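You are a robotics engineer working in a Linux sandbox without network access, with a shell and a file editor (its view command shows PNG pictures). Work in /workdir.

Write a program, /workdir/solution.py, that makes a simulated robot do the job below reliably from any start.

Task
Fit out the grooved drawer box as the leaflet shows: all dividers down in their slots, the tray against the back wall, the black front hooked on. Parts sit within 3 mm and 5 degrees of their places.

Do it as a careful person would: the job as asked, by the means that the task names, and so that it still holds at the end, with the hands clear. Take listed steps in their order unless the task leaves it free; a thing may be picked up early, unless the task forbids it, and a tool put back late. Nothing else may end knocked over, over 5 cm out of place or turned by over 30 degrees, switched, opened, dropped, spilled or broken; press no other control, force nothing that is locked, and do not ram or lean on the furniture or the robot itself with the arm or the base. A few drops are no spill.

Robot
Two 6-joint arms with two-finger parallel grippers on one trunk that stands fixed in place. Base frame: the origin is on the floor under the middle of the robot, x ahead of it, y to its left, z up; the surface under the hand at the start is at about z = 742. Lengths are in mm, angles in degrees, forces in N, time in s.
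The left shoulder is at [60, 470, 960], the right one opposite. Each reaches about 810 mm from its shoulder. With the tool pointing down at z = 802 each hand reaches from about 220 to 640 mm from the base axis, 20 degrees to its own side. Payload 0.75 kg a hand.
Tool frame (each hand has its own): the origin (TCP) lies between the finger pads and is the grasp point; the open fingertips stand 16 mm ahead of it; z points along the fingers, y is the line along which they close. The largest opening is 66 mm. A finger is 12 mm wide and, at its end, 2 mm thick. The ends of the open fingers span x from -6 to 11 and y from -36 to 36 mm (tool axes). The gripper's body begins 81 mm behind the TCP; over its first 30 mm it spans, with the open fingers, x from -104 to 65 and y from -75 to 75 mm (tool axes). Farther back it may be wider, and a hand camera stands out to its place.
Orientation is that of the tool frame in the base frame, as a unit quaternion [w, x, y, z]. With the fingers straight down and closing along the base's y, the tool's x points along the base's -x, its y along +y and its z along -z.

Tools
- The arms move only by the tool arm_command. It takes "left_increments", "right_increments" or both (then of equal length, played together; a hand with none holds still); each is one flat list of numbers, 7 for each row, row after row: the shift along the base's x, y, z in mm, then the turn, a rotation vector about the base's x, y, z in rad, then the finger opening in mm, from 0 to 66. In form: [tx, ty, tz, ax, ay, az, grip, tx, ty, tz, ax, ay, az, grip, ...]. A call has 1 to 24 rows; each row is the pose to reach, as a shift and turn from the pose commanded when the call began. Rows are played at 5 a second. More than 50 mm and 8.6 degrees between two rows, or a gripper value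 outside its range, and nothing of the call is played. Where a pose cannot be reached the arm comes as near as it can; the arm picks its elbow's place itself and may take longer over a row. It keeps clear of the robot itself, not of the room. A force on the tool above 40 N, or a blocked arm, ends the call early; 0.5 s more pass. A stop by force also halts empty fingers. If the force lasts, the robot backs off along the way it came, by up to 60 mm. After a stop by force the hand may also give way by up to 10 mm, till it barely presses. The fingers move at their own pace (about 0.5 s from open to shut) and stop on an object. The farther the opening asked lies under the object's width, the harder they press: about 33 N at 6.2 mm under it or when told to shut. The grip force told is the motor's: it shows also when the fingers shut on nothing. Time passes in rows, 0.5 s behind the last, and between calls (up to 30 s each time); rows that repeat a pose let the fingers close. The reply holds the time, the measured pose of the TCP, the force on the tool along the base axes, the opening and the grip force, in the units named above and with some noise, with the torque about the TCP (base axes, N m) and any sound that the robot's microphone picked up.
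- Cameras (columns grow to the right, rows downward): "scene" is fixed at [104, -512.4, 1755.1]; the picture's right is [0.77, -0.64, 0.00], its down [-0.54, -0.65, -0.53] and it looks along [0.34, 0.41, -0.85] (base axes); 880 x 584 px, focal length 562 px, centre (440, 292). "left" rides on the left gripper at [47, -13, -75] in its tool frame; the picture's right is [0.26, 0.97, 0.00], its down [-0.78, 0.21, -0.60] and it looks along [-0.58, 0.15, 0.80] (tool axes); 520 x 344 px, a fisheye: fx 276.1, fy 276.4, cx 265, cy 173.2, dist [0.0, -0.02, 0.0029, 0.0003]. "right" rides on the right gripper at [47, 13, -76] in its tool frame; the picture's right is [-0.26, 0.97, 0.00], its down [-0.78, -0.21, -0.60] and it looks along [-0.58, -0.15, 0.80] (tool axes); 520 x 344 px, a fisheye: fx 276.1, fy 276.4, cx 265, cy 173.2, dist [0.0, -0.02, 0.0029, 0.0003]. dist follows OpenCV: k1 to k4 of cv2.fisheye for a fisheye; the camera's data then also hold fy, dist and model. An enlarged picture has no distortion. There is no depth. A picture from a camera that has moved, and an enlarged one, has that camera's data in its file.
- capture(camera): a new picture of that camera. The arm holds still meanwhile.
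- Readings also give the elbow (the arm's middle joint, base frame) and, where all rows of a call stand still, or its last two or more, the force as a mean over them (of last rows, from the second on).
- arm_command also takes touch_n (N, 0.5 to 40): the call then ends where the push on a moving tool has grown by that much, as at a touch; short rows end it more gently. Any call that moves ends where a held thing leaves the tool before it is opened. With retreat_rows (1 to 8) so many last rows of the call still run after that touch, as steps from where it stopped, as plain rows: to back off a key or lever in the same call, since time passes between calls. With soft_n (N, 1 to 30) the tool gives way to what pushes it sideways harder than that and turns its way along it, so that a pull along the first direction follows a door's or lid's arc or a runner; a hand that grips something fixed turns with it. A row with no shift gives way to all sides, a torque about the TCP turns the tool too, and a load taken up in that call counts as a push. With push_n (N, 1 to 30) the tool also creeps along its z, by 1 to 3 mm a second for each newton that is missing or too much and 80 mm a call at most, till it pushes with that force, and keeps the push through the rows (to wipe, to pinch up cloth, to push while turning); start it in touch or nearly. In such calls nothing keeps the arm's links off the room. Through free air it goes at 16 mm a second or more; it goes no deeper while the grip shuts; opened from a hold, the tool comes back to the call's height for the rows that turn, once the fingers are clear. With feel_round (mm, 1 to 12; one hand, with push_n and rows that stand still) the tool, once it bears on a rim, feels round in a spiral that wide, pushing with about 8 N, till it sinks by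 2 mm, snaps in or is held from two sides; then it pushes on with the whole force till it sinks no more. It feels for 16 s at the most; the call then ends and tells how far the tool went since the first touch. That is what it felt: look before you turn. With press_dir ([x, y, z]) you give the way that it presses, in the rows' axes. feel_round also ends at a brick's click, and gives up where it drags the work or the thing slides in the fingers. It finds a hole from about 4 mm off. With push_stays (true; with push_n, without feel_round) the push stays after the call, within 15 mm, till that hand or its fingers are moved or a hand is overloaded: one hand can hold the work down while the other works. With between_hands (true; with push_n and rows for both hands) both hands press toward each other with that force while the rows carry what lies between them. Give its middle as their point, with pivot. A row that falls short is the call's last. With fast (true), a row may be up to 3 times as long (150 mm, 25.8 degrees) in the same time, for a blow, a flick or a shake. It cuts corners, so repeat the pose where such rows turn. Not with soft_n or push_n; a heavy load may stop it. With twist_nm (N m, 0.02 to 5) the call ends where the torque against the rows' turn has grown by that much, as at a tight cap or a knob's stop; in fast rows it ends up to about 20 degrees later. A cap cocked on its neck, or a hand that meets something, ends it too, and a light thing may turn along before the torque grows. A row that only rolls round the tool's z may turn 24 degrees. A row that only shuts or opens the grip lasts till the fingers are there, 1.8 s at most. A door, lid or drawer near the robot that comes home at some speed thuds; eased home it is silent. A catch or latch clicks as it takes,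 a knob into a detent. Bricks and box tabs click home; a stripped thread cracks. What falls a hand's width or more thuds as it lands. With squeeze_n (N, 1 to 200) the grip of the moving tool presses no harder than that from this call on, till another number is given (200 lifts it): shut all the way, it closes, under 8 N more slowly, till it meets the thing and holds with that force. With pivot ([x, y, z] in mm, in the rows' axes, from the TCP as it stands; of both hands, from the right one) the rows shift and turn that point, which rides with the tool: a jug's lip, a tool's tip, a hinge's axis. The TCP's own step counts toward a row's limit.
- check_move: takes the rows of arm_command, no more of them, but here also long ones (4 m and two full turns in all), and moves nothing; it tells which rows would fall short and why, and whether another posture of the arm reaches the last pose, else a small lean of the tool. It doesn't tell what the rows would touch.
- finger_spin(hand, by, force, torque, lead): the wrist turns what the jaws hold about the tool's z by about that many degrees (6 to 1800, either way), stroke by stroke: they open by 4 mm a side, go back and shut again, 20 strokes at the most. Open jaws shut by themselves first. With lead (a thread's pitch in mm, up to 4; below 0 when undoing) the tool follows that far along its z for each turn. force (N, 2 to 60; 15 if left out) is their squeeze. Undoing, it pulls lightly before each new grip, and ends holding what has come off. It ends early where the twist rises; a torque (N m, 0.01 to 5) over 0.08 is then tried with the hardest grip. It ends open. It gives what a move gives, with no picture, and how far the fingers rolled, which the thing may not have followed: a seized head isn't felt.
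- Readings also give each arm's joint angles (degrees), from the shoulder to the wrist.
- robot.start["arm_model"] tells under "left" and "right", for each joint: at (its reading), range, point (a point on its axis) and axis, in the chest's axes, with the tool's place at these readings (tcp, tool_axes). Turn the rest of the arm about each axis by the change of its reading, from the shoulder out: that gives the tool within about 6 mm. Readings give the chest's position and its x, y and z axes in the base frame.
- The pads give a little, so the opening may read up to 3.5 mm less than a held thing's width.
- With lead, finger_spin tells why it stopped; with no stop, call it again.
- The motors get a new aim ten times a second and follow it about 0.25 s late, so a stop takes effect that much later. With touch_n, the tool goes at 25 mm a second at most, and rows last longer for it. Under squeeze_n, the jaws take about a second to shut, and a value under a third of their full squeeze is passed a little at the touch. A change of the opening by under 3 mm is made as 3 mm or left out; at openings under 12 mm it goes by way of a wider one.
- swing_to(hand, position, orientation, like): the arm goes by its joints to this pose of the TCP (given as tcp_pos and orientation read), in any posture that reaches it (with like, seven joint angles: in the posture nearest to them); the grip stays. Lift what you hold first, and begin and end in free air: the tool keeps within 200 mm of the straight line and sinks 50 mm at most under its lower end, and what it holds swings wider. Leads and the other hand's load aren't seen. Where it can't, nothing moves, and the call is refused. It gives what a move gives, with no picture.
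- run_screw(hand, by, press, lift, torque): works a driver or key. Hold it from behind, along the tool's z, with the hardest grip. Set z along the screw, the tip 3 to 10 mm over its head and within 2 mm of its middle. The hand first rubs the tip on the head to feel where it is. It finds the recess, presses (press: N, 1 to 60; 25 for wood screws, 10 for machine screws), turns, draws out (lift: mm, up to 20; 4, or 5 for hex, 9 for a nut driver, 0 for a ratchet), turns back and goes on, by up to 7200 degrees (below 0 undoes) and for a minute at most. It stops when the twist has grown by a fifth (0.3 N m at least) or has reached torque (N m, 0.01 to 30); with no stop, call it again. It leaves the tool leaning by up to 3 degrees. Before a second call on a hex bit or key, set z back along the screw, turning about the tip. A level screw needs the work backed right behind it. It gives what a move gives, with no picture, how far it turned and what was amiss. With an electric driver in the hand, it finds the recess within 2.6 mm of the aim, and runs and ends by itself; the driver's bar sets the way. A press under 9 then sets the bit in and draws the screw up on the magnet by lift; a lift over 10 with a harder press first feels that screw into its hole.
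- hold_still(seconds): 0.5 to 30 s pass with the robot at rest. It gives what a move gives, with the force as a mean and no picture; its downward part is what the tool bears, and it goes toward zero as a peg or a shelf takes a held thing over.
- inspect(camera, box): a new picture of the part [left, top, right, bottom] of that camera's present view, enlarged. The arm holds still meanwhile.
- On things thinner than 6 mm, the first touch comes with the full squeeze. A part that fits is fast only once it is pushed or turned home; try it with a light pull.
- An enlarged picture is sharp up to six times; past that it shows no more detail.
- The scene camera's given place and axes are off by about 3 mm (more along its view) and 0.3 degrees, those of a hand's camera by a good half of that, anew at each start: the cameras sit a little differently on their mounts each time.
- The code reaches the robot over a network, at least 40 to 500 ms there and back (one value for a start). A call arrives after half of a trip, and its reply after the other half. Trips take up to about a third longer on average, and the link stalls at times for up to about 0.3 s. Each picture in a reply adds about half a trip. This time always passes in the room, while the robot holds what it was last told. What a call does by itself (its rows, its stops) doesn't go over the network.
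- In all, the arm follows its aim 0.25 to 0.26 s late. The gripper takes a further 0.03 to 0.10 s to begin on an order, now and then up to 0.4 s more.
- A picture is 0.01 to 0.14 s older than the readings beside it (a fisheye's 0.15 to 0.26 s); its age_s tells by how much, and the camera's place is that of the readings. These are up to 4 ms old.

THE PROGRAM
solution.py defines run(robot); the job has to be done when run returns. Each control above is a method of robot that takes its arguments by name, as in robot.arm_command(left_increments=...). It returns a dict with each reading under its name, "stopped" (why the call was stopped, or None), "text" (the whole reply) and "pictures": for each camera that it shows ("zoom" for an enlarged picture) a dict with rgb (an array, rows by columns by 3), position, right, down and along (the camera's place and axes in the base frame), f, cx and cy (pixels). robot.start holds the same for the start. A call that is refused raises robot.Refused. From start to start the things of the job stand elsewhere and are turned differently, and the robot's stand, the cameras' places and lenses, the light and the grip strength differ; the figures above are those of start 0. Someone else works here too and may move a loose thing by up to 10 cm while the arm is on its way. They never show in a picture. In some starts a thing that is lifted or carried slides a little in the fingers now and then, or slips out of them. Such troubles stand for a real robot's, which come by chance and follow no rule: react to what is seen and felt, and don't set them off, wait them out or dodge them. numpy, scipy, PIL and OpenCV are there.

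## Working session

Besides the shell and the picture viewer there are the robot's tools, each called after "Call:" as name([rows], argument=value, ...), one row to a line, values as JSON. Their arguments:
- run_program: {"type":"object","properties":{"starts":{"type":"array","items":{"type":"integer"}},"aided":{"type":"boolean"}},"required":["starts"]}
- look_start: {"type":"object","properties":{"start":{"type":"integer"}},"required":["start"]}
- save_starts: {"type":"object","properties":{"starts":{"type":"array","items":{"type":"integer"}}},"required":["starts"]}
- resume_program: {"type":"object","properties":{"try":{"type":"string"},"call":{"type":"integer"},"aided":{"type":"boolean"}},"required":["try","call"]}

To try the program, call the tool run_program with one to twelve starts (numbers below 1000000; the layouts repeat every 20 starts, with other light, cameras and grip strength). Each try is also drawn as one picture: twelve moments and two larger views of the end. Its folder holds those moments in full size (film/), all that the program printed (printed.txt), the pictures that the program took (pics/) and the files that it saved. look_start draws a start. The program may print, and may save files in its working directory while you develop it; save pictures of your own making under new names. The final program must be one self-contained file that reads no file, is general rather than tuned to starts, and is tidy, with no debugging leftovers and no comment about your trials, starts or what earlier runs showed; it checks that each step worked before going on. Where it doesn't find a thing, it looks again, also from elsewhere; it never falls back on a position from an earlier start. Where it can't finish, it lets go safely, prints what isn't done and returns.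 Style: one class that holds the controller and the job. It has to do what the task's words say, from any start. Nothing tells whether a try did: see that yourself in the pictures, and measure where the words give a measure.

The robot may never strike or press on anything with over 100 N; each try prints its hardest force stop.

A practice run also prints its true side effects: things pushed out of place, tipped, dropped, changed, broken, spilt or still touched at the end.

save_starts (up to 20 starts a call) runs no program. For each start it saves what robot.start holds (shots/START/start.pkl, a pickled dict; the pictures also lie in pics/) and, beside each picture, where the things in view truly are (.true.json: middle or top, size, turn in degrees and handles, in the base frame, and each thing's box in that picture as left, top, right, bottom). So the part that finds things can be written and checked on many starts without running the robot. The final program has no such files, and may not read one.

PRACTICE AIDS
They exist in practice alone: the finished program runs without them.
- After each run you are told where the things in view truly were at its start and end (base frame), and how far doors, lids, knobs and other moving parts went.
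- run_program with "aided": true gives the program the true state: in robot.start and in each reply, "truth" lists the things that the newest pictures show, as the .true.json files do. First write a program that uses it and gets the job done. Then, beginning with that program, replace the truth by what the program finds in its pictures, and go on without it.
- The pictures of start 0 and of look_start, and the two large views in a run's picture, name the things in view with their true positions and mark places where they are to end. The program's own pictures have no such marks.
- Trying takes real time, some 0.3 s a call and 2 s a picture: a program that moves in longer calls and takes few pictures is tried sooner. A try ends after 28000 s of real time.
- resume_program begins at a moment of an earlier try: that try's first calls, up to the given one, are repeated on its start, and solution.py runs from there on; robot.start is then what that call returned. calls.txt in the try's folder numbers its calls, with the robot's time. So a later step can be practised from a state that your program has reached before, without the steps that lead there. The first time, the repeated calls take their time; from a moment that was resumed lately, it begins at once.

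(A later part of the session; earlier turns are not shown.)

Call:
run_program(starts=[227,230,231,232,233,234,235,236,237,238,239,240])

```text
start 227: the program ran to its end; ended at 1965 s after 997 calls; force stops 1, the hardest at 40 N; side effects: none; picture: runs/042_start227/film.png
truly, at the start (base frame, mm): grooved drawer box middle [446.0, -140.0, 784.0], turned -177.0 degrees; long divider middle [468.0, 214.0, 769.0], turned 1.0 degrees; cross divider middle [466.0, 298.0, 769.0], turned 1.0 degrees; short divider middle [464.0, 382.0, 769.0], turned 1.0 degrees; long divider middle [467.0, 256.0, 769.0], turned 1.0 degrees; cross divider middle [465.0, 340.0, 769.0], turned 1.0 degrees; short divider middle [464.0, 424.0, 769.0], turned 1.0 degrees; top tray middle [567.0, -466.0, 755.0], turned -98.0 degrees; tray divider middle [337.0, -468.0, 761.0], turned -18.0 degrees; tray divider middle [324.0, -510.0, 761.0], turned -18.0 degrees; hook-on drawer front middle [492.0, -344.0, 805.0], turned -91.0 degrees; divider holder middle [466.0, 319.0, 751.0], turned -89.0 degrees; front holder middle [492.0, -345.0, 754.0], turned -91.0 degrees
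truly, at the end (base frame, mm): grooved drawer box middle [413.0, -80.0, 784.0], turned 161.0 degrees; long divider middle [425.0, -45.0, 771.0], turned -19.0 degrees; cross divider middle [322.0, -49.0, 771.0], turned -109.0 degrees; short divider middle [457.0, -53.0, 771.0], turned 71.0 degrees; long divider middle [401.0, -115.0, 771.0], turned -19.0 degrees; cross divider middle [383.0, -70.0, 771.0], turned -109.0 degrees; short divider middle [490.0, -150.0, 771.0], turned -109.0 degrees; top tray middle [314.0, -45.0, 807.0], turned -19.0 degrees; tray divider middle [326.0, -11.0, 809.0], turned -19.0 degrees; tray divider middle [303.0, -78.0, 809.0], turned -20.0 degrees; hook-on drawer front middle [586.0, -139.0, 801.0], turned 161.0 degrees; white mailer left front ear middle [303.0, -870.0, 741.0], turned to -0.0 degrees (shut 90.0, open 0.0); white mailer front wall middle [302.0, -1005.0, 741.0], turned to 0.0 degrees (shut 90.0, open 0.0); white mailer left outer wall middle [400.0, -865.0, 741.0], turned to 0.0 degrees (shut 90.0, open 0.0); white mailer left wall top middle [400.0, -830.0, 741.0], turned to 0.0 degrees (shut 90.0, open 0.0); divider holder middle [466.0, 319.0, 751.0], turned -89.0 degrees
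truly, parts that move: white mailer left inner wall turns from 90 (shut) to 0 (open) degrees: 0 at the start, 0 to 0 on the way, 0 at the end; white mailer left wall top turns from 90 (shut) to 0 (open) degrees: 0 at the start, 0 to 0 on the way, 0 at the end; white mailer left front ear turns from 90 (shut) to 0 (open) degrees: -0 at the start, -0 to -0 on the way, -0 at the end; white mailer left outer wall turns from 90 (shut) to 0 (open) degrees: 0 at the start, 0 to 0 on the way, 0 at the end; white mailer front wall turns from 90 (shut) to 0 (open) degrees: 0 at the start, 0 to 0 on the way, 0 at the end; white mailer left back ear turns from 90 (shut) to 0 (open) degrees: 0 at the start, 0 to 0 on the way, 0 at the end; white mailer left lid wing turns from 90 (shut) to 0 (open) degrees: 0 at the start, 0 to 0 on the way, 0 at the end
All parts are fitted.

start 230: the program ran to its end; ended at 1660 s after 913 calls; force stops 0; side effects: none; picture: runs/042_start230/film.png
truly, at the start (base frame, mm): grooved drawer box middle [446.0, 59.0, 784.0], turned 5.0 degrees; long divider middle [421.0, 253.0, 769.0], turned 5.0 degrees; cross divider middle [414.0, 337.0, 769.0], turned 5.0 degrees; short divider middle [407.0, 420.0, 769.0], turned 5.0 degrees; long divider middle [417.0, 295.0, 769.0], turned 5.0 degrees; cross divider middle [410.0, 379.0, 769.0], turned 5.0 degrees; short divider middle [404.0, 462.0, 769.0], turned 5.0 degrees; top tray middle [557.0, -410.0, 755.0], turned -87.0 degrees; tray divider middle [378.0, -388.0, 761.0], turned -20.0 degrees; tray divider middle [362.0, -429.0, 761.0], turned -20.0 degrees; hook-on drawer front middle [408.0, -283.0, 805.0], turned -93.0 degrees; front holder middle [408.0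, -284.0, 754.0], turned -93.0 degrees; divider holder middle [412.0, 358.0, 751.0], turned -85.0 degrees; small holder middle [370.0, -408.0, 747.0], turned -110.0 degrees; drawer leaflet middle [749.0, -54.0, 873.0], turned -89.0 degrees
truly, at the end (base frame, mm): grooved drawer box middle [403.0, -62.0, 784.0], turned 163.0 degrees; long divider middle [414.0, -27.0, 771.0], turned 163.0 degrees; cross divider middle [311.0, -34.0, 771.0], turned 73.0 degrees; short divider middle [445.0, -33.0, 771.0], turned 73.0 degrees; long divider middle [392.0, -97.0, 771.0], turned 163.0 degrees; cross divider middle [372.0, -53.0, 771.0], turned 73.0 degrees; short divider middle [482.0, -129.0, 771.0], turned -107.0 degrees; top tray middle [302.0, -32.0, 807.0], turned -17.0 degrees; tray divider middle [312.0, 2.0, 809.0], turned -17.0 degrees; tray divider middle [292.0, -65.0, 809.0], turned -17.0 degrees; hook-on drawer front middle [578.0, -116.0, 801.0], turned 163.0 degrees; divider holder middle [413.0, 356.0, 751.0], turned -85.0 degrees; white mailer left front ear middle [303.0, -820.0, 741.0], turned to -0.0 degrees (shut 90.0, open 0.0); white mailer left inner wall middle [400.0, -746.0, 741.0], turned to 0.0 degrees (shut 90.0, open 0.0); white mailer left wall top middle [400.0, -780.0, 741.0], turned to 0.0 degrees (shut 90.0, open 0.0); spare hinge pack middle [420.0, -635.0, 750.0], turned -10.0 degrees
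truly, parts that move: white mailer left inner wall turns from 90 (shut) to 0 (open) degrees: 0 at the start, 0 to 0 on the way, 0 at the end; white mailer left wall top turns from 90 (shut) to 0 (open) degrees: 0 at the start, 0 to 0 on the way, 0 at the end; white mailer left front ear turns from 90 (shut) to 0 (open) degrees: -0 at the start, -0 to -0 on the way, -0 at the end; white mailer left outer wall turns from 90 (shut) to 0 (open) degrees: 0 at the start, 0 to 0 on the way, 0 at the end
All parts are fitted.

start 231: the program ran to its end; ended at 2368 s after 1002 calls; force stops 0; side effects: none; picture: runs/042_start231/film.png
truly, at the start (base frame, mm): grooved drawer box middle [476.0, -121.0, 784.0], turned -86.0 degrees; long divider middle [447.0, 155.0, 769.0], turned 14.0 degrees; cross divider middle [427.0, 236.0, 769.0], turned 14.0 degrees; short divider middle [407.0, 318.0, 769.0], turned 14.0 degrees; long divider middle [437.0, 195.0, 769.0], turned 14.0 degrees; cross divider middle [417.0, 277.0, 769.0], turned 14.0 degrees; short divider middle [397.0, 358.0, 769.0], turned 14.0 degrees; top tray middle [540.0, -530.0, 755.0], turned -108.0 degrees; tray divider middle [299.0, -539.0, 761.0], turned 36.0 degrees; tray divider middle [325.0, -574.0, 761.0], turned 36.0 degrees; hook-on drawer front middle [442.0, -386.0, 805.0], turned -88.0 degrees; divider holder middle [422.0, 257.0, 751.0], turned -76.0 degrees; front holder middle [442.0, -387.0, 754.0], turned -88.0 degrees
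truly, at the end (base frame, mm): grooved drawer box middle [418.0, -78.0, 784.0], turned 133.0 degrees; long divider middle [446.0, -53.0, 771.0], turned -47.0 degrees; cross divider middle [353.0, -7.0, 771.0], turned -137.0 degrees; short divider middle [470.0, -74.0, 771.0], turned 43.0 degrees; long divider middle [391.0, -103.0, 771.0], turned -47.0 degrees; cross divider middle [396.0, -54.0, 771.0], turned -138.0 degrees; short divider middle [453.0, -176.0, 771.0], turned -137.0 degrees; top tray middle [347.0, -1.0, 807.0], turned -47.0 degrees; tray divider middle [372.0, 23.0, 809.0], turned 133.0 degrees; tray divider middle [320.0, -25.0, 809.0], turned 133.0 degrees; hook-on drawer front middle [542.0, -212.0, 801.0], turned 133.0 degrees; small holder middle [313.0, -558.0, 747.0], turned -53.0 degrees; spare hinge pack middle [420.0, -735.0, 750.0], turned -10.0 degrees; front holder middle [442.0, -387.0, 754.0], turned -88.0 degrees; white mailer left inner wall middle [400.0, -846.0, 741.0], turned to 0.0 degrees (shut 90.0, open 0.0)
truly, parts that move: white mailer left inner wall turns from 90 (shut) to 0 (open) degrees: 0 at the start, 0 to 0 on the way, 0 at the end; white mailer left wall top turns from 90 (shut) to 0 (open) degrees: 0 at the start, 0 to 0 on the way, 0 at the end
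The tray slipped out of the fingers.
All parts are fitted.

start 232: the program ran to its end; ended at 1706 s after 799 calls; force stops 0; side effects: none; picture: runs/042_start232/film.png
truly, at the start (base frame, mm): grooved drawer box middle [550.0, 35.0, 784.0], turned 60.0 degrees; long divider middle [572.0, 319.0, 769.0], turned 5.0 degrees; cross divider middle [565.0, 403.0, 769.0], turned 5.0 degrees; short divider middle [558.0, 486.0, 769.0], turned 5.0 degrees; long divider middle [568.0, 361.0, 769.0], turned 5.0 degrees; cross divider middle [562.0, 445.0, 769.0], turned 5.0 degrees; short divider middle [555.0, 528.0, 769.0], turned 5.0 degrees; top tray middle [593.0, -394.0, 755.0], turned -91.0 degrees; tray divider middle [405.0, -358.0, 761.0], turned 3.0 degrees; tray divider middle [408.0, -402.0, 761.0], turned 3.0 degrees; hook-on drawer front middle [489.0, -236.0, 805.0], turned -88.0 degrees; front holder middle [489.0, -237.0, 754.0], turned -88.0 degrees; divider holder middle [563.0, 424.0, 751.0], turned -85.0 degrees
truly, at the end (base frame, mm): grooved drawer box middle [435.0, -58.0, 784.0], turned 1.0 degrees; long divider middle [436.0, -95.0, 771.0], turned -179.0 degrees; cross divider middle [531.0, -56.0, 771.0], turned -89.0 degrees; short divider middle [403.0, -99.0, 771.0], turned -89.0 degrees; long divider middle [434.0, -21.0, 771.0], turned -179.0 degrees; cross divider middle [467.0, -58.0, 771.0], turned -89.0 degrees; short divider middle [338.0, -20.0, 771.0], turned 91.0 degrees; top tray middle [540.0, -55.0, 807.0], turned 1.0 degrees; tray divider middle [541.0, -89.0, 809.0], turned -179.0 degrees; tray divider middle [540.0, -19.0, 809.0], turned -179.0 degrees; hook-on drawer front middle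 [252.0, -61.0, 801.0], turned 1.0 degrees; white mailer left front ear middle [403.0, -770.0, 741.0], turned to -0.0 degrees (shut 90.0, open 0.0); white mailer front wall middle [402.0, -905.0, 741.0], turned to 0.0 degrees (shut 90.0, open 0.0); white mailer left outer wall middle [500.0, -765.0, 741.0], turned to 0.0 degrees (shut 90.0, open 0.0); white mailer left wall top middle [500.0, -730.0, 741.0], turned to 0.0 degrees (shut 90.0, open 0.0); white mailer middle [500.0, -905.0, 741.0], turned -90.0 degrees
truly, parts that move: white mailer left inner wall turns from 90 (shut) to 0 (open) degrees: 0 at the start, 0 to 0 on the way, 0 at the end; white mailer left front ear turns from 90 (shut) to 0 (open) degrees: -0 at the start, -0 to -0 on the way, -0 at the end; white mailer left outer wall turns from 90 (shut) to 0 (open) degrees: 0 at the start, 0 to 0 on the way, 0 at the end; white mailer left wall top turns from 90 (shut) to 0 (open) degrees: 0 at the start, 0 to 0 on the way, 0 at the end; white mailer front wall turns from 90 (shut) to 0 (open) degrees: 0 at the start, 0 to 0 on the way, 0 at the end
The long divider 2 slipped out of the fingers.
All parts are fitted.

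start 233: the program ran to its end; ended at 1838 s after 871 calls; force stops 0; side effects: none; picture: runs/042_start233/film.png
truly, at the start (base frame, mm): grooved drawer box middle [507.0, 81.0, 784.0], turned -168.0 degrees; long divider middle [570.0, 315.0, 769.0], turned -7.0 degrees; cross divider middle [580.0, 398.0, 769.0], turned -7.0 degrees; short divider middle [591.0, 482.0, 769.0], turned -7.0 degrees; long divider middle [575.0, 357.0, 769.0], turned -7.0 degrees; cross divider middle [585.0, 440.0, 769.0], turned -7.0 degrees; short divider middle [596.0, 523.0, 769.0], turned -7.0 degrees; top tray middle [573.0, -392.0, 755.0], turned 103.0 degrees; tray divider middle [363.0, -326.0, 761.0], turned 14.0 degrees; tray divider middle [373.0, -369.0, 761.0], turned 14.0 degrees; hook-on drawer front middle [507.0, -233.0, 805.0], turned -95.0 degrees; divider holder middle [583.0, 419.0, 751.0], turned -97.0 degrees; front holder middle [507.0, -234.0, 754.0], turned -95.0 degrees; small holder middle [368.0, -347.0, 747.0], turned -76.0 degrees
truly, at the end (base frame, mm): grooved drawer box middle [423.0, 18.0, 784.0], turned -3.0 degrees; long divider middle [421.0, -20.0, 771.0], turned 177.0 degrees; cross divider middle [519.0, 13.0, 771.0], turned 87.0 degrees; short divider middle [389.0, -22.0, 771.0], turned -93.0 degrees; long divider middle [424.0, 55.0, 771.0], turned 177.0 degrees; cross divider middle [455.0, 16.0, 771.0], turned 87.0 degrees; short divider middle [329.0, 63.0, 771.0], turned 87.0 degrees; top tray middle [527.0, 12.0, 807.0], turned -3.0 degrees; tray divider middle [528.0, 46.0, 809.0], turned 177.0 degrees; tray divider middle [525.0, -24.0, 809.0], turned 178.0 degrees; hook-on drawer front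 middle [240.0, 26.0, 801.0], turned -3.0 degrees; white mailer left front ear middle [353.0, -770.0, 741.0], turned to -0.0 degrees (shut 90.0, open 0.0); white mailer front wall middle [352.0, -905.0, 741.0], turned to 0.0 degrees (shut 90.0, open 0.0); white mailer left outer wall middle [450.0, -765.0, 741.0], turned to 0.0 degrees (shut 90.0, open 0.0); white mailer left wall top middle [450.0, -730.0, 741.0], turned to 0.0 degrees (shut 90.0, open 0.0); white mailer middle [450.0, -905.0, 741.0], turned -90.0 degrees
truly, parts that move: white mailer left inner wall turns from 90 (shut) to 0 (open) degrees: 0 at the start, 0 to 0 on the way, 0 at the end; white mailer left front ear turns from 90 (shut) to 0 (open) degrees: -0 at the start, -0 to -0 on the way, -0 at the end; white mailer left wall top turns from 90 (shut) to 0 (open) degrees: 0 at the start, 0 to 0 on the way, 0 at the end; white mailer left outer wall turns from 90 (shut) to 0 (open) degrees: 0 at the start, 0 to 0 on the way, 0 at the end; white mailer front wall turns from 90 (shut) to 0 (open) degrees: 0 at the start, 0 to 0 on the way, 0 at the end; white mailer left back ear turns from 90 (shut) to 0 (open) degrees: 0 at the start, 0 to 0 on the way, 0 at the end
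All parts are fitted.

start 234: the program ran to its end; ended at 1794 s after 869 calls; force stops 0; side effects: none; picture: runs/042_start234/film.png
truly, at the start (base frame, mm): grooved drawer box middle [447.0, -89.0, 784.0], turned 3.0 degrees; long divider middle [421.0, 214.0, 769.0], turned -7.0 degrees; cross divider middle [431.0, 297.0, 769.0], turned -7.0 degrees; short divider middle [441.0, 381.0, 769.0], turned -7.0 degrees; long divider middle [426.0, 255.0, 769.0], turned -7.0 degrees; cross divider middle [436.0, 339.0, 769.0], turned -7.0 degrees; short divider middle [446.0, 422.0, 769.0], turned -7.0 degrees; top tray middle [562.0, -474.0, 755.0], turned -91.0 degrees; tray divider middle [329.0, -460.0, 761.0], turned -23.0 degrees; tray divider middle [312.0, -500.0, 761.0], turned -23.0 degrees; hook-on drawer front middle [405.0, -334.0, 805.0], turned -84.0 degrees; front holder middle [405.0, -335.0, 754.0], turned -84.0 degrees; divider holder middle [433.0, 318.0, 751.0], turned -97.0 degrees; drawer leaflet middle [754.0, -174.0, 873.0], turned -89.0 degrees; small holder middle [321.0, -480.0, 747.0], turned -113.0 degrees
truly, at the end (base frame, mm): grooved drawer box middle [413.0, -153.0, 784.0], turned 6.0 degrees; long divider middle [417.0, -190.0, 771.0], turned 6.0 degrees; cross divider middle [509.0, -143.0, 771.0], turned -84.0 degrees; short divider middle [386.0, -197.0, 771.0], turned -84.0 degrees; long divider middle [410.0, -116.0, 771.0], turned 6.0 degrees; cross divider middle [445.0, -149.0, 771.0], turned -84.0 degrees; short divider middle [314.0, -123.0, 771.0], turned 96.0 degrees; top tray middle [517.0, -140.0, 807.0], turned 6.0 degrees; tray divider middle [514.0, -105.0, 809.0],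 turned 6.0 degrees; tray divider middle [522.0, -175.0, 809.0], turned 6.0 degrees; hook-on drawer front middle [231.0, -172.0, 801.0], turned 6.0 degrees; divider holder middle [433.0, 318.0, 751.0], turned -97.0 degrees; white mailer left front ear middle [303.0, -870.0, 741.0], turned to -0.0 degrees (shut 90.0, open 0.0); small holder middle [321.0, -480.0, 747.0], turned -113.0 degrees; spare hinge pack middle [420.0, -685.0, 750.0], turned -10.0 degrees; white mailer left inner wall middle [400.0, -796.0, 741.0], turned to 0.0 degrees (shut 90.0, open 0.0)
truly, parts that move: white mailer left inner wall turns from 90 (shut) to 0 (open) degrees: 0 at the start, 0 to 0 on the way, 0 at the end; white mailer left wall top turns from 90 (shut) to 0 (open) degrees: 0 at the start, 0 to 0 on the way, 0 at the end; white mailer left outer wall turns from 90 (shut) to 0 (open) degrees: 0 at the start, 0 to 0 on the way, 0 at the end; white mailer left front ear turns from 90 (shut) to 0 (open) degrees: -0 at the start, -0 to -0 on the way, -0 at the end
All parts are fitted.

start 235: the program ran to its end; ended at 1556 s after 892 calls; force stops 0; side effects: none; picture: runs/042_start235/film.png
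truly, at the start (base frame, mm): grooved drawer box middle [517.0, -114.0, 784.0], turned -175.0 degrees; long divider middle [577.0, 162.0, 769.0], turned -4.0 degrees; cross divider middle [583.0, 246.0, 769.0], turned -4.0 degrees; short divider middle [589.0, 330.0, 769.0], turned -4.0 degrees; long divider middle [580.0, 204.0, 769.0], turned -4.0 degrees; cross divider middle [586.0, 288.0, 769.0], turned -4.0 degrees; short divider middle [591.0, 372.0, 769.0], turned -4.0 degrees; top tray middle [635.0, -517.0, 755.0], turned -94.0 degrees; tray divider middle [432.0, -526.0, 761.0], turned -29.0 degrees; tray divider middle [410.0, -564.0, 761.0], turned -29.0 degrees; hook-on drawer front middle [484.0, -386.0, 805.0], turned -93.0 degrees; front holder middle [484.0, -387.0, 754.0], turned -93.0 degrees
truly, at the end (base frame, mm): grooved drawer box middle [432.0, -118.0, 784.0], turned -54.0 degrees; long divider middle [402.0, -140.0, 771.0], turned -54.0 degrees; cross divider middle [488.0, -196.0, 771.0], turned 36.0 degrees; short divider middle [380.0, -116.0, 771.0], turned -144.0 degrees; long divider middle [462.0, -97.0, 771.0], turned -54.0 degrees; cross divider middle [451.0, -144.0, 771.0], turned 36.0 degrees; short divider middle [409.0, -17.0, 771.0], turned 36.0 degrees; top tray middle [494.0, -202.0, 807.0], turned -54.0 degrees; tray divider middle [523.0, -182.0, 809.0], turned -54.0 degrees; tray divider middle [466.0, -222.0, 809.0], turned -54.0 degrees; hook-on drawer front middle [325.0, 31.0, 801.0], turned -54.0 degrees
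truly, parts that move: white mailer left inner wall turns from 90 (shut) to 0 (open) degrees: 0 at the start, 0 to 0 on the way, 0 at the end; white mailer left front ear turns from 90 (shut) to 0 (open) degrees: -0 at the start, -0 to -0 on the way, -0 at the end; white mailer left wall top turns from 90 (shut) to 0 (open) degrees: 0 at the start, 0 to 0 on the way, 0 at the end
All parts are fitted.

start 236: the program ran to its end; ended at 1547 s after 810 calls; force stops 0; side effects: none; picture: runs/042_start236/film.png
truly, at the start (base frame, mm): grooved drawer box middle [495.0, 10.0, 784.0], turned 170.0 degrees; long divider middle [497.0, 261.0, 769.0], turned -7.0 degrees; cross divider middle [507.0, 344.0, 769.0], turned -7.0 degrees; short divider middle [518.0, 428.0, 769.0], turned -7.0 degrees; long divider middle [502.0, 303.0, 769.0], turned -7.0 degrees; cross divider middle [513.0, 386.0, 769.0], turned -7.0 degrees; short divider middle [523.0, 469.0, 769.0], turned -7.0 degrees; top tray middle [625.0, -431.0, 755.0], turned -95.0 degrees; tray divider middle [409.0, -418.0, 761.0], turned 33.0 degrees; tray divider middle [433.0, -454.0, 761.0], turned 33.0 degrees; hook-on drawer front middle [429.0, -294.0, 805.0], turned -92.0 degrees; front holder middle [429.0, -295.0, 754.0], turned -92.0 degrees; small holder middle [421.0, -436.0, 747.0], turned -57.0 degrees; divider holder middle [510.0, 365.0, 751.0], turned -97.0 degrees
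truly, at the end (base frame, mm): grooved drawer box middle [389.0, -77.0, 784.0], turned 169.0 degrees; long divider middle [396.0, -41.0, 771.0], turned -11.0 degrees; cross divider middle [295.0, -59.0, 771.0], turned -101.0 degrees; short divider middle [429.0, -43.0, 771.0], turned 79.0 degrees; long divider middle [383.0, -114.0, 771.0], turned -11.0 degrees; cross divider middle [358.0, -71.0, 771.0], turned -101.0 degrees; short divider middle [477.0, -135.0, 771.0], turned -101.0 degrees; top tray middle [287.0, -56.0, 807.0], turned -11.0 degrees; tray divider middle [280.0, -90.0, 809.0], turned 169.0 degrees; tray divider middle [293.0, -21.0, 809.0], turned 169.0 degrees; hook-on drawer front middle [569.0, -112.0, 801.0], turned 169.0 degrees; white mailer left front ear middle [353.0, -820.0, 741.0], turned to -0.0 degrees (shut 90.0, open 0.0); divider holder middle [510.0, 365.0, 751.0], turned -97.0 degrees
truly, parts that move: white mailer left inner wall turns from 90 (shut) to 0 (open) degrees: 0 at the start, 0 to 0 on the way, 0 at the end; white mailer left front ear turns from 90 (shut) to 0 (open) degrees: -0 at the start, -0 to -0 on the way, -0 at the end; white mailer left wall top turns from 90 (shut) to 0 (open) degrees: 0 at the start, 0 to 0 on the way, 0 at the end; white mailer left outer wall turns from 90 (shut) to 0 (open) degrees: 0 at the start, 0 to 0 on the way, 0 at the end; white mailer left back ear turns from 90 (shut) to 0 (open) degrees: 0 at the start, 0 to 0 on the way, 0 at the end; white mailer front wall turns from 90 (shut) to 0 (open) degrees: 0 at the start, 0 to 0 on the way, 0 at the end
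All parts are fitted.

start 237: the program ran to its end; ended at 1618 s after 785 calls; force stops 0; side effects: none; picture: runs/042_start237/film.png
truly, at the start (base frame, mm): grooved drawer box middle [459.0, -69.0, 784.0], turned -55.0 degrees; long divider middle [491.0, 196.0, 769.0], turned -7.0 degrees; cross divider middle [501.0, 279.0, 769.0], turned -7.0 degrees; short divider middle [510.0, 363.0, 769.0], turned -7.0 degrees; long divider middle [496.0, 238.0, 769.0], turned -7.0 degrees; cross divider middle [505.0, 321.0, 769.0], turned -7.0 degrees; short divider middle [515.0, 404.0, 769.0], turned -7.0 degrees; top tray middle [529.0, -480.0, 755.0], turned -87.0 degrees; tray divider middle [324.0, -442.0, 761.0], turned -16.0 degrees; tray divider middle [312.0, -484.0, 761.0], turned -16.0 degrees; hook-on drawer front middle [437.0, -357.0, 805.0], turned -90.0 degrees; front holder middle [437.0, -358.0, 754.0], turned -90.0 degrees; divider holder middle [503.0, 300.0, 751.0], turned -97.0 degrees; small holder middle [318.0, -463.0, 747.0], turned -106.0 degrees; drawer leaflet middle [791.0, -125.0, 873.0], turned -93.0 degrees
truly, at the end (base frame, mm): grooved drawer box middle [434.0, -88.0, 784.0], turned -65.0 degrees; long divider middle [401.0, -104.0, 771.0], turned -65.0 degrees; cross divider middle [475.0, -175.0, 771.0], turned 25.0 degrees; short divider middle [384.0, -77.0, 771.0], turned -155.0 degrees; long divider middle [468.0, -73.0, 771.0], turned -65.0 degrees; cross divider middle [448.0, -118.0, 771.0], turned 25.0 degrees; short divider middle [431.0, 16.0, 771.0], turned 25.0 degrees; top tray middle [478.0, -184.0, 807.0], turned 115.0 degrees; tray divider middle [447.0, -199.0, 809.0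], turned 115.0 degrees; tray divider middle [510.0, -169.0, 809.0], turned -65.0 degrees; hook-on drawer front middle [357.0, 77.0, 801.0], turned -65.0 degrees; spare hinge pack middle [420.0, -685.0, 750.0], turned -10.0 degrees; white mailer left inner wall middle [400.0, -796.0, 741.0], turned to 0.0 degrees (shut 90.0, open 0.0); white mailer left wall top middle [400.0, -830.0, 741.0], turned to 0.0 degrees (shut 90.0, open 0.0); small holder middle [318.0, -463.0, 747.0], turned -106.0 degrees; white mailer left outer wall middle [400.0, -865.0, 741.0], turned to 0.0 degrees (shut 90.0, open 0.0)
truly, parts that move: white mailer left inner wall turns from 90 (shut) to 0 (open) degrees: 0 at the start, 0 to 0 on the way, 0 at the end; white mailer left wall top turns from 90 (shut) to 0 (open) degrees: 0 at the start, 0 to 0 on the way, 0 at the end; white mailer left outer wall turns from 90 (shut) to 0 (open) degrees: 0 at the start, 0 to 0 on the way, 0 at the end
All parts are fitted.

start 238: the program ran to its end; ended at 1574 s after 804 calls; force stops 0; side effects: none; picture: runs/042_start238/film.png
truly, at the start (base frame, mm): grooved drawer box middle [448.0, -3.0, 784.0], turned -173.0 degrees; long divider middle [453.0, 216.0, 769.0], turned -3.0 degrees; cross divider middle [457.0, 300.0, 769.0], turned -3.0 degrees; short divider middle [461.0, 384.0, 769.0], turned -3.0 degrees; long divider middle [455.0, 258.0, 769.0], turned -3.0 degrees; cross divider middle [459.0, 342.0, 769.0], turned -3.0 degrees; short divider middle [463.0, 426.0, 769.0], turned -3.0 degrees; top tray middle [510.0, -486.0, 755.0], turned -86.0 degrees; tray divider middle [322.0, -435.0, 761.0], turned -21.0 degrees; tray divider middle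 [306.0, -476.0, 761.0], turned -21.0 degrees; hook-on drawer front middle [495.0, -341.0, 805.0], turned -83.0 degrees; divider holder middle [458.0, 321.0, 751.0], turned -93.0 degrees
truly, at the end (base frame, mm): grooved drawer box middle [403.0, -75.0, 784.0], turned 159.0 degrees; long divider middle [416.0, -40.0, 771.0], turned -21.0 degrees; cross divider middle [313.0, -41.0, 771.0], turned -111.0 degrees; short divider middle [447.0, -49.0, 771.0], turned 69.0 degrees; long divider middle [390.0, -110.0, 771.0], turned -21.0 degrees; cross divider middle [373.0, -64.0, 771.0], turned -111.0 degrees; short divider middle [478.0, -148.0, 771.0], turned -111.0 degrees; top tray middle [305.0, -39.0, 807.0], turned -21.0 degrees; tray divider middle [293.0, -71.0, 809.0], turned -21.0 degrees; tray divider middle [318.0, -6.0, 809.0], turned -21.0 degrees; hook-on drawer front middle [573.0, -141.0, 801.0], turned 159.0 degrees; white mailer left front ear middle [303.0, -870.0, 741.0], turned to -0.0 degrees (shut 90.0, open 0.0); divider holder middle [458.0, 322.0, 751.0], turned -93.0 degrees; small holder middle [314.0, -455.0, 747.0], turned -111.0 degrees; spare hinge pack middle [420.0, -685.0, 750.0], turned -10.0 degrees; white mailer left inner wall middle [400.0, -796.0, 741.0], turned to 0.0 degrees (shut 90.0, open 0.0)
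truly, parts that move: white mailer left inner wall turns from 90 (shut) to 0 (open) degrees: 0 at the start, 0 to 0 on the way, 0 at the end; white mailer left wall top turns from 90 (shut) to 0 (open) degrees: 0 at the start, 0 to 0 on the way, 0 at the end; white mailer left front ear turns from 90 (shut) to 0 (open) degrees: -0 at the start, -0 to -0 on the way, -0 at the end; white mailer left outer wall turns from 90 (shut) to 0 (open) degrees: 0 at the start, 0 to 0 on the way, 0 at the end; white mailer left back ear turns from 90 (shut) to 0 (open) degrees: 0 at the start, 0 to 0 on the way, 0 at the end
All parts are fitted.

start 239: the program ran to its end; ended at 1750 s after 767 calls; force stops 0; side effects: none; picture: runs/042_start239/film.png
truly, at the start (base frame, mm): grooved drawer box middle [502.0, 31.0, 784.0], turned 177.0 degrees; long divider middle [471.0, 259.0, 769.0], turned 8.0 degrees; cross divider middle [459.0, 343.0, 769.0], turned 8.0 degrees; short divider middle [447.0, 426.0, 769.0], turned 8.0 degrees; long divider middle [465.0, 301.0, 769.0], turned 8.0 degrees; cross divider middle [453.0, 384.0, 769.0], turned 8.0 degrees; short divider middle [441.0, 467.0, 769.0], turned 8.0 degrees; top tray middle [570.0, -455.0, 755.0], turned -97.0 degrees; tray divider middle [377.0, -410.0, 761.0], turned -9.0 degrees; tray divider middle [370.0, -453.0, 761.0], turned -9.0 degrees; hook-on drawer front middle [494.0, -305.0, 805.0], turned -91.0 degrees; front holder middle [494.0, -306.0, 754.0], turned -91.0 degrees; small holder middle [373.0, -432.0, 747.0], turned -99.0 degrees; divider holder middle [456.0, 363.0, 751.0], turned -82.0 degrees
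truly, at the end (base frame, mm): grooved drawer box middle [402.0, -51.0, 784.0], turned 156.0 degrees; long divider middle [417.0, -18.0, 771.0], turned -24.0 degrees; cross divider middle [314.0, -13.0, 771.0], turned -114.0 degrees; short divider middle [448.0, -27.0, 771.0], turned 67.0 degrees; long divider middle [388.0, -86.0, 771.0], turned -24.0 degrees; cross divider middle [373.0, -39.0, 771.0], turned -113.0 degrees; short divider middle [474.0, -128.0, 771.0], turned -114.0 degrees; top tray middle [306.0, -10.0, 807.0], turned -24.0 degrees; tray divider middle [320.0, 22.0, 809.0], turned -24.0 degrees; tray divider middle [292.0, -42.0, 809.0], turned -24.0 degrees; hook-on drawer front middle [569.0, -125.0, 801.0], turned 156.0 degrees; white mailer left front ear middle [353.0, -820.0, 741.0], turned to -0.0 degrees (shut 90.0, open 0.0); divider holder middle [456.0, 363.0, 751.0], turned -82.0 degrees; spare hinge pack middle [470.0, -635.0, 750.0], turned -10.0 degrees; small holder middle [373.0, -432.0, 747.0], turned -99.0 degrees; white mailer front wall middle [352.0, -955.0, 741.0], turned to 0.0 degrees (shut 90.0, open 0.0)
truly, parts that move: white mailer left inner wall turns from 90 (shut) to 0 (open) degrees: 0 at the start, 0 to 0 on the way, 0 at the end; white mailer left front ear turns from 90 (shut) to 0 (open) degrees: -0 at the start, -0 to -0 on the way, -0 at the end; white mailer left wall top turns from 90 (shut) to 0 (open) degrees: 0 at the start, 0 to 0 on the way, 0 at the end; white mailer left outer wall turns from 90 (shut) to 0 (open) degrees: 0 at the start, 0 to 0 on the way, 0 at the end; white mailer left back ear turns from 90 (shut) to 0 (open) degrees: 0 at the start, 0 to 0 on the way, 0 at the end; white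 mailer front wall turns from 90 (shut) to 0 (open) degrees: 0 at the start, 0 to 0 on the way, 0 at the end
All parts are fitted.

start 240: the program ran to its end; ended at 1614 s after 836 calls; force stops 0; side effects: none; picture: runs/042_start240/film.png
truly, at the start (base frame, mm): grooved drawer box middle [495.0, -35.0, 784.0], turned -90.0 degrees; long divider middle [513.0, 236.0, 769.0], turned -1.0 degrees; cross divider middle [514.0, 320.0, 769.0], turned -1.0 degrees; short divider middle [515.0, 404.0, 769.0], turned -1.0 degrees; long divider middle [514.0, 278.0, 769.0], turned -1.0 degrees; cross divider middle [515.0, 362.0, 769.0], turned -1.0 degrees; short divider middle [516.0, 446.0, 769.0], turned -1.0 degrees; top tray middle [563.0, -414.0, 755.0], turned -92.0 degrees; tray divider middle [358.0, -409.0, 761.0], turned -7.0 degrees; tray divider middle [353.0, -453.0, 761.0], turned -7.0 degrees; hook-on drawer front middle [510.0, -291.0, 805.0], turned -98.0 degrees; front holder middle [510.0, -292.0, 754.0], turned -98.0 degrees; divider holder middle [515.0, 341.0, 751.0], turned -91.0 degrees; small holder middle [356.0, -431.0, 747.0], turned -97.0 degrees
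truly, at the end (base frame, mm): grooved drawer box middle [415.0, -95.0, 784.0], turned 0.0 degrees; long divider middle [415.0, -132.0, 771.0], turned 0.0 degrees; cross divider middle [512.0, -96.0, 771.0], turned 90.0 degrees; short divider middle [384.0, -135.0, 771.0], turned -91.0 degrees; long divider middle [416.0, -58.0, 771.0], turned 180.0 degrees; cross divider middle [448.0, -95.0, 771.0], turned 90.0 degrees; short divider middle [320.0, -54.0, 771.0], turned 90.0 degrees; top tray middle [520.0, -95.0, 807.0], turned 180.0 degrees; tray divider middle [521.0, -59.0, 809.0], turned 180.0 degrees; tray divider middle [521.0, -129.0, 809.0], turned 0.0 degrees; hook-on drawer front middle [233.0, -94.0, 801.0], turned 0.0 degrees; white mailer left front ear middle [353.0, -820.0, 741.0], turned to -0.0 degrees (shut 90.0, open 0.0); divider holder middle [515.0, 341.0, 751.0], turned -91.0 degrees
truly, parts that move: white mailer left inner wall turns from 90 (shut) to 0 (open) degrees: 0 at the start, 0 to 0 on the way, 0 at the end; white mailer left front ear turns from 90 (shut) to 0 (open) degrees: -0 at the start, -0 to -0 on the way, -0 at the end; white mailer left wall top turns from 90 (shut) to 0 (open) degrees: 0 at the start, 0 to 0 on the way, 0 at the end; white mailer left outer wall turns from 90 (shut) to 0 (open) degrees: 0 at the start, 0 to 0 on the way, 0 at the end; white mailer front wall turns from 90 (shut) to 0 (open) degrees: 0 at the start, 0 to 0 on the way, 0 at the end
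The cross divider 1 slipped out of the fingers.
All parts are fitted.
```

View /workdir/runs/042_start231/film.png

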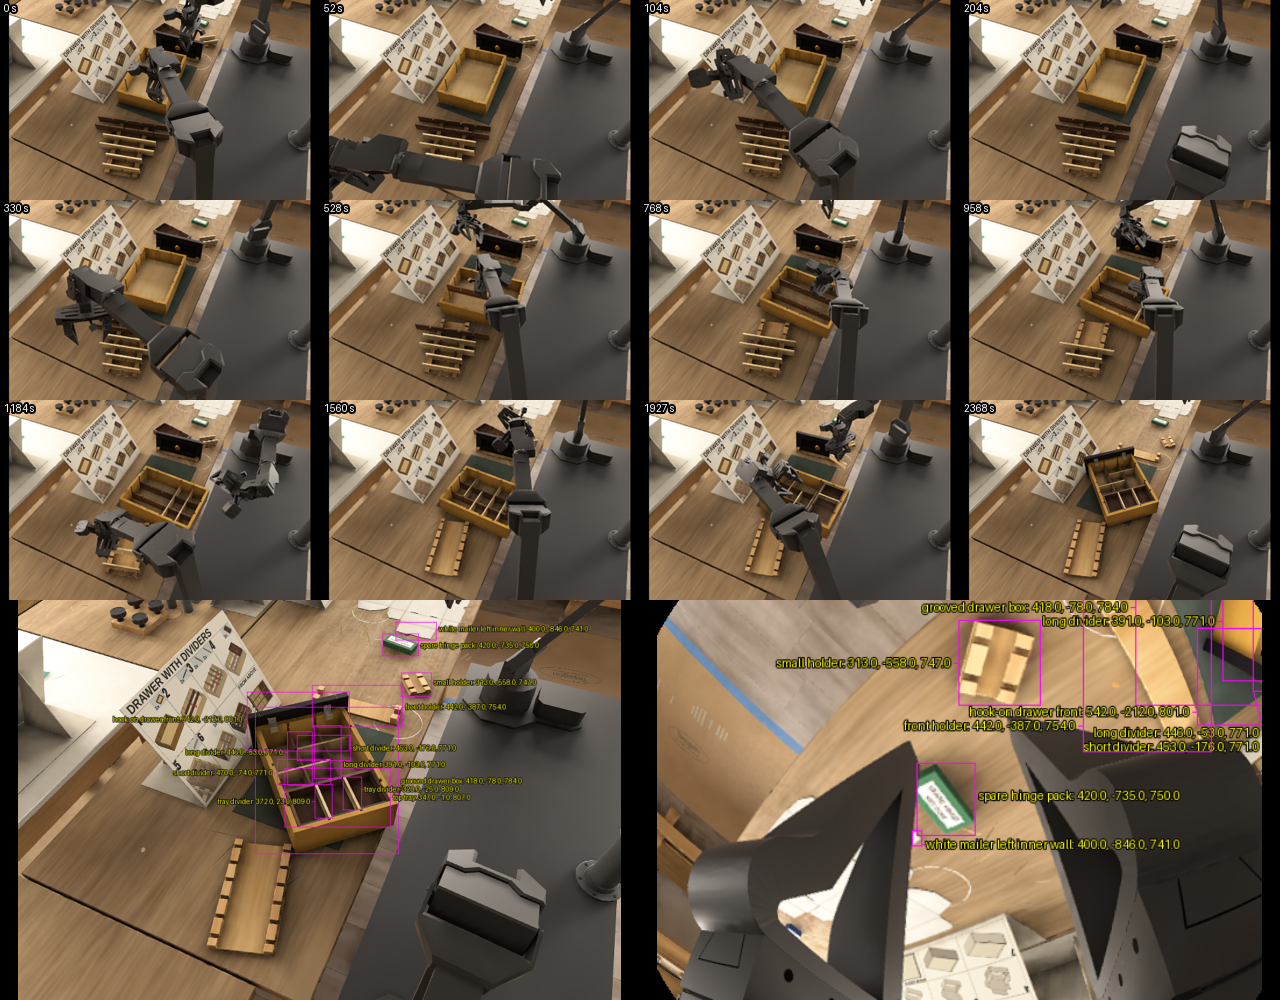

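```bash
cd /workdir/work; cat src/2_things.py; ls ../runs/042_start231/film | head -30; cat ../runs/042_start231/printed.txt
```

```text
# ---------------------------------------------------------------- the things of the job

TABLE, MAT = 740.0, 742.0
TABLE_TOP = cuboids([0, 1500, -1500, 1500, 700, TABLE])
SEARCH_GRID = np.array(list(product(range(260, 741, 20), range(-680, 681, 20), [TABLE + 25])))
LANE = 110 / 3
HALF_TURN = turn(2, np.pi)
UP = np.array([0, 0, 1.0])
STRADDLE, LET_GO = 27, 14

# Mean and deviation of log brightness, log red/green and log green/blue, against the table's.
COLOURS = {"yellow": ([0.35, 0.06, 0.35], [0.35, 0.07, 0.12]),
           "brown": ([-0.2, 0.08, -0.08], [0.35, 0.06, 0.07]),
           "cream": ([0.8, -0.07, -0.03], [0.3, 0.08, 0.11]),
           "black": ([-0.85, -0.15, -0.32], [0.6, 0.07, 0.09])}


def slot(middle, width=7.0):
    return middle - width / 2, middle + width / 2


def holder(inner, outer, half, height, slots):
    """A plate with two slotted rails."""
    return shape([[-outer - 2, outer + 2, -half, half, 0, 8], [-outer, -inner, -half, half, 0, height],
                  [inner, outer, -half, half, 0, height]],
                 [[-outer, outer, *span, 8, height] for span in slots], sided=False)


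def holds(spots, depth, easy, thickness=6.0, side=0.0, way=UP, slants=(0,)):
    """Where the fingertips may take a part: along it, below its top and off its middle plane.

    easy is the distance from the middle at which its weight begins to twist it in the fingers,
    way is the side from which they come, and slants are the degrees that it may tip in its holder.
    """
    return Record(spots=spots, depth=depth, easy=easy, thickness=thickness, side=side, way=way,
                  slants=np.array(slants), opening=min(thickness + STRADDLE, 66))


BOX = shape([[-172, 172, -122, 122, 0, 8], [-172, -160, -122, 122, 0, 85],
             [160, 172, -122, 122, 0, 85], [-172, 172, -122, -110, 0, 85],
             [-172, 172, 110, 122, 0, 85]],
            [[-165, 165, *slot(y), 8, 85] for y in (-LANE, LANE)]
            + [[*slot(x), 0, 115, 8, 85] for x in (-96, 32, 96)]
            + [[*slot(x), -115, 0, 8, 85] for x in (-32, 32, 96)]
            + [[-172, -160, *slot(y, 22), 81, 85] for y in (-75, 75)],
            "yellow", creases=(1, 3), shortest=7.5, sided=True, holds=holds([], 20, 0, 12))
LONG = shape([[-164, 164, -3, 3, 0, 42]], [[*slot(x), -3, 3, 21, 42] for x in (-96, -32, 32, 96)],
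             "brown", shortest=7.5, sided=False, entry=77, snug=68,
             holds=holds([-76, -64, -52, -12, 0, 12, 52, 64, 76], 19, 70))
CROSS = shape([[-114, 114, -3, 3, 0, 42]], [[*slot(x), -3, 3, 0, 21] for x in (-LANE, LANE)],
              "cream", sided=False, entry=77, snug=68,
              holds=holds(range(-84, 85, 7), 19, 80))
SHORT = shape([[-73.5, 73.5, -3, 3, 0, 42]], [[*slot(-3.7), -3, 3, 0, 21]],
              "cream", sided=True, entry=77, snug=17,
              holds=holds(range(-49, 50, 7), 19, 70))
TRAY = shape([[-108.5, 108.5, -55, 55, 0, 4], [-108.5, 108.5, -55, -47, 0, 30],
              [-108.5, 108.5, 47, 55, 0, 30], [-108.5, -101.5, -55, 55, 0, 30],
              [101.5, 108.5, -55, 55, 0, 30]], [[*slot(x), -51, 51, 4, 30] for x in (-35, 35)],
             "brown", creases=(1, 3), shortest=7.5, sided=False, entry=35, snug=-np.inf,
             holds=holds([-16, -8, 0, 8, 16], 20, 30, 8, -51))
SMALL = shape([[-50.5, 50.5, -3, 3, 0, 26]], [], "cream", sided=False, entry=26, snug=18,
              holds=holds(range(-21, 22, 7), 14, 40, slants=(0, -9, 9, -18, 18)))
FRONT = shape([[-135, 135, -8.3, 8.3, 0, 115]]
              + [[*slot(x, 20.4), *rest] for x in (-75, 75)
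                 for rest in ([8.3, 10.3, 82, 101.5], [8.3, 25.5, 79, 82], [22.5, 25.5, 64, 82])],
              [], "black", bevel=0.8, bulk=[-14, 14, -29, -8, 43, 71], tip=(75, 22.5, 64),
              sided=True, entry=19, snug=2.6, holds=holds([-16, -8, 0, 8, 16], 22, 14, 18))
KNOB = 29, 14, 30.0  # how far it stands out, how deep it is taken and how wide it is in the fingers
RACK = holder(46, 66, 125, 22, [slot(y, 8) for y in range(-105, 106, 42)])
STAND = holder(14, 32, 42, 15, [slot(y, 9) for y in (-22, 22)])
REST = holder(108, 128, 30, 28, [slot(0, 20)])

HOLDERS = {"divider rack": RACK, "front holder": REST, "small holder": STAND}

# In the leaflet's order: shape, holder, place in the holder, what it goes into, its seat there.
ACROSS = turn(2, np.pi / 2)
PARTS = {name: Record(shape=form, holder=holder, stored=stored, host=host, seat=seat)
         for name, form, holder, stored, host, seat in [
    ("long divider 1", LONG, "divider rack", shift(0, -105, 8), "box", shift(0, -LANE, 8)),
    ("long divider 2", LONG, "divider rack", shift(0, -63, 8), "box", shift(0, LANE, 8)),
    ("cross divider 1", CROSS, "divider rack", shift(0, -21, 8), "box", shift(96, 0, 8) @ ACROSS),
    ("cross divider 2", CROSS, "divider rack", shift(0, 21, 8), "box", shift(32, 0, 8) @ ACROSS),
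    ("short divider 1", SHORT, "divider rack", shift(0, 63, 8), "box",
     shift(-32, -40.4, 8) @ ACROSS.T),
    ("short divider 2", SHORT, "divider rack", shift(0, 105, 8), "box",
     shift(-96, 40.4, 8) @ ACROSS),
    ("tray", TRAY, None, None, "box", shift(105, 0, 50) @ ACROSS.T),
    ("tray divider 1", SMALL, "small holder", shift(0, 22, 8), "tray", shift(-35, 0, 4) @ ACROSS),
    ("tray divider 2", SMALL, "small holder", shift(0, -22, 8), "tray", shift(35, 0, 4) @ ACROSS),
    ("front", FRONT, "front holder", shift(0, 0, 8), "box", shift(-181.6, 0, 2) @ ACROSS.T)]}


# ---------------------------------------------------------------- the arms

HANDS = "left", "right"
SHOULDER = {"left": np.array([60.0, 470, 960]), "right": np.array([60.0, -470, 960])}
ELBOW, FOREARM, WRIST = np.array([59.55, 0, 300]), 300.0, 199.8
FINGERTIP = shift(z=16)
DOWN = turn(1, np.pi)
REACH = 596.0
LOWEST = np.array([-165, -95, 5, -120, 12, -168]) * DEG
HIGHEST = np.array([165, 68, 170, 120, 123, 168]) * DEG
# How far each joint hangs off its command, and how far friction lets it trail to either side.
SAG = np.array([0, 1.1, 0.45, 0, 0, 0]) * DEG
FRICTION = np.array([0.17, 0.75, 0.38, 0.25, 0.25, 0.25]) * DEG
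LEAST_STEP = np.array([0.06, 0.08, 0.07, 0.12, 0.1, 0.12]) * DEG

MOUNTING = cuboids([[-250, 180, -600, 600, 790, 835], [-20, 160, 370, 570, 835, 990],
                    [-20, 160, -570, -370, 835, 990], [-260, -160, -50, 50, 835, 1700]])
UPPER_ARM = cuboids([[-25, 25, -45, 45, -20, 70], [-18, 18, -18, 18, 70, 250],
                     [-25, 90, -50, 50, 240, 330]])
LOWER_ARM = cuboids([[-25, 25, -50, 50, -25, 70], [-18, 18, -18, 18, 70, 150],
                     [-28, 28, -42, 42, 150, 322]])
GRIPPER = cuboids([[-34, 34, -36, 36, -210, -133], [-44, 16, -25, 25, -135, -99],
                   [-118, -40, -24, 24, -138, -92], [-24, 24, -76, 76, -103, -72]])
LENS = cuboids([20, 62, -26, 26, -94, -68])
BODY_POINTS = np.concatenate([corners(GRIPPER), corners(LENS)]
                             + [ring(x, y, z[1]) for x, y, z in (*GRIPPER[2:], *LENS)])


def links(hand, q):
    """The poses behind each of the six joints."""
    steps = (shift(*SHOULDER[hand]) @ turn(2, q[0]), turn(1, q[1]), shift(*ELBOW) @ turn(1, q[2]),
             shift(z=FOREARM) @ turn(2, q[3]), turn(1, q[4]), turn(2, q[5]))
    out = [steps[0]]
    for step in steps[1:]:
        out.append(out[-1] @ step)
    return out


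def forward(hand, q):
    return links(hand, q)[-1] @ shift(z=WRIST)


def wrist_of(M):
    return M[..., :3, 3] - WRIST * M[..., :3, 2]


def joints(hand, M):
    """Joint angles for tool poses; out of reach, the arm is stretched toward them."""
    w = wrist_of(M) - SHOULDER[hand]
    upper = np.linalg.norm(ELBOW)
    d = np.clip(np.linalg.norm(w, axis=-1), 20, upper + FOREARM - 1)
    kink = np.arctan2(ELBOW[0], ELBOW[2])
    waist = np.arctan2(w[..., 1], w[..., 0])
    lean = (np.arctan2(np.hypot(w[..., 0], w[..., 1]), w[..., 2]) - kink
            - np.arccos((upper ** 2 + d ** 2 - FOREARM ** 2) / (2 * upper * d)))
    bend = kink + np.arccos((d ** 2 - upper ** 2 - FOREARM ** 2) / (2 * upper * FOREARM))
    W = turn(1, -lean - bend) @ turn(2, -waist) @ M
    return np.stack([waist, lean, bend, np.arctan2(W[..., 1, 2], W[..., 0, 2]),
                     np.arccos(np.clip(W[..., 2, 2], -1, 1)),
                     np.arctan2(W[..., 2, 1], -W[..., 2, 0])], -1)


def row_share(A, B):
    """The step between two tool poses, in the longest steps that a row may take."""
    step = difference(B, A)
    return max(np.linalg.norm(step[:3]) / 47, np.linalg.norm(step[3:]) / 0.142)


def stretch_cost(distance):
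    """Grows as the wrist comes near the end of its reach."""
    return np.where(distance < REACH, (np.maximum(distance - 555, 0) / 25) ** 2, np.inf)


def crowding(room):
    """Grows as a gap gets narrow."""
    return np.where(room > 2.5, (np.maximum(8 - room, 0) / 5) ** 2, np.inf)


def finger_size(back):
    """Half width, inner face and outer face of a finger, so far behind its tip."""
    return min(6 + 0.33 * back, 29), 0.09 * back, min(2 + 0.38 * back, 28)


def finger_solids(opening):
    rows = []
    for near, far in (0, 14), (14, 28), (28, 46), (46, 88):
        half, _, outer = finger_size(far)
        rows += [[-half, half, *sorted(side * (opening / 2 + np.array([0.09 * near, outer]))),
                  16 - far, 16 - near] for side in (1, -1)]
    return cuboids(rows)


def hand_points(opening):
    points = []
    for back in 0, 6, 12, 18, 25, 32, 40, 52, 66:
        half, inner, outer = finger_size(back)
        points += [[x, side * (opening / 2 + y), 16 - back]
                   for x, y, side in product((-half, half), (inner, outer), (1, -1))]
    return np.concatenate([points, BODY_POINTS])


def released(opening):
    """The opening at which the fingers are clear of what they held, in the open."""
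    return np.clip(opening + LET_GO, 33, 66)


def other_hand(hand):
    return HANDS[hand == "left"]


def raised(hand, tool, lift, reach):
    """The tool pose lifted, and drawn toward the shoulder till the wrist is within that reach."""
    w = wrist_of(tool) + [0, 0, lift] - SHOULDER[hand]
    out = np.hypot(w[0], w[1])
    share = min(1.0, np.sqrt(max(reach ** 2 - w[2] ** 2, 250 ** 2)) / out) if lift else 1.0
    return shift(*w[:2] * (share - 1), lift) @ tool


def workable(hand, tools):
    """Cost of tool poses for an arm; infinite beyond its reach or its joints' range."""
    q = joints(hand, tools)
    cost = stretch_cost(np.linalg.norm(wrist_of(tools) - SHOULDER[hand], axis=-1))
    return np.where(((q > LOWEST) & (q < HIGHEST)).all(-1), cost, np.inf)


def grips(spots, side, height, tilts):
    """Tool poses that pinch an upright wall from above, leaning along it; with spot and lean."""
    rows = np.array(list(product(spots, np.multiply(tilts, DEG), (0, np.pi))))
    tools = turn(1, rows[:, 1]) @ DOWN @ turn(2, rows[:, 2]) @ inverse(FINGERTIP)
    tools[:, :3, 3] += rows[:, :1] * [1, 0, 0] + [0, side, height]
    return tools, rows[:, 0], rows[:, 1]


def pinches(form, slants=(0,)):
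    """Every way to pinch a part: by its faces from any edge, by its edges or knob from a face.

    Each is a hold with its tool poses and their costs; slants roll the hand out of true.
    """
    hold, middle, end = form.holds, form.height / 2, form.solids[:, 0].max()
    kinds = [(facing, hold.spots, middle, hold.depth, hold.thickness)
             for facing in (np.eye(4), HALF_TURN if hold.side else turn(0, np.pi))]
    if not hold.side:
        kinds += [(turn(1, a * DEG), [0], end, 25, hold.thickness) for a in (90, -90)]
    if form is FRONT:
        kinds += [(turn(0, 90 * DEG), [0], *KNOB)]
    elif not hold.side:
        kinds += [(turn(0, a * DEG), hold.spots, 3, depth, form.height)
                  for a, depth in product((90, -90), (5, 12))]
    found = []
    for (facing, spots, top, depth, thickness), slant in product(kinds, slants):
        if not slant or thickness == hold.thickness:
            tools, _, lean = grips(spots, 0, -depth / 2, range(-40, 41, 20))
            place = shift(z=middle) @ facing @ shift(0, hold.side, top - depth / 2)
            slanted = place @ turn(0, slant * DEG)
            pinch = holds(spots, depth, hold.easy, thickness, way=slanted[:3, 2])
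            pinch.grips, pinch.true = slanted @ tools, place @ tools
            reach = np.abs((pinch.true @ FINGERTIP)[:, 0, 3])
            pinch.costs = (reach / hold.easy) ** 2 + (lean / (35 * DEG)) ** 2 + (slant / 25) ** 2 + 4 / depth
            found.append(pinch)
    return found


def flips(form):
    """The ways in which a shape may be mistaken: as it is, turned round, upside down, and both."""
    upside_down = shift(z=form.height) @ turn(0, np.pi)
    return np.eye(4), HALF_TURN, upside_down, HALF_TURN @ upside_down


def end_regions(form):
    """The corners of the spaces round a part's ends that are looked at closely; one if it is short."""
    (_, end), across, (_, top) = np.c_[corners(form.solids).min(0), corners(form.solids).max(0)]
    spans = [(-end - 20, 80 - end), (end - 80, end + 20)] if end > 80 else [(-end - 20, end + 20)]
    return [corners([[span, across + [-15, 15], (-20, top)]]) for span in spans]


def seat_in_box(name):
    plan = PARTS[name]
    return plan.seat if plan.host == "box" else PARTS[plan.host].seat @ plan.seat


def fitted_before(name):
    """The box and the parts that go in before this one, as blocks in the box's frame."""
    earlier = list(PARTS)[:list(PARTS).index(name)]
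    return np.concatenate([blocks(BOX.solids, np.eye(4))]
                          + [blocks(PARTS[part].shape.solids, seat_in_box(part)) for part in earlier])


def seat_room(name, tools):
    """For grips on a part, the room that the fingers have in its seat; none unless they come from above."""
    points = hand_points(PARTS[name].shape.holds.thickness + LET_GO)
    room = gap(carry(seat_in_box(name) @ tools, points), fitted_before(name)).min(1)
    return np.where((tools[:, 2, 2] < -0.45) & (np.abs(tools[:, 1, 1]) > 0.95), room, -99)


00_0s.png
01_52s.png
02_104s.png
03_204s.png
04_330s.png
05_528s.png
06_768s.png
07_958s.png
08_1184s.png
09_1560s.png
10_1927s.png
11_2368s.png
The tray slipped out of the fingers.
All parts are fitted.
```

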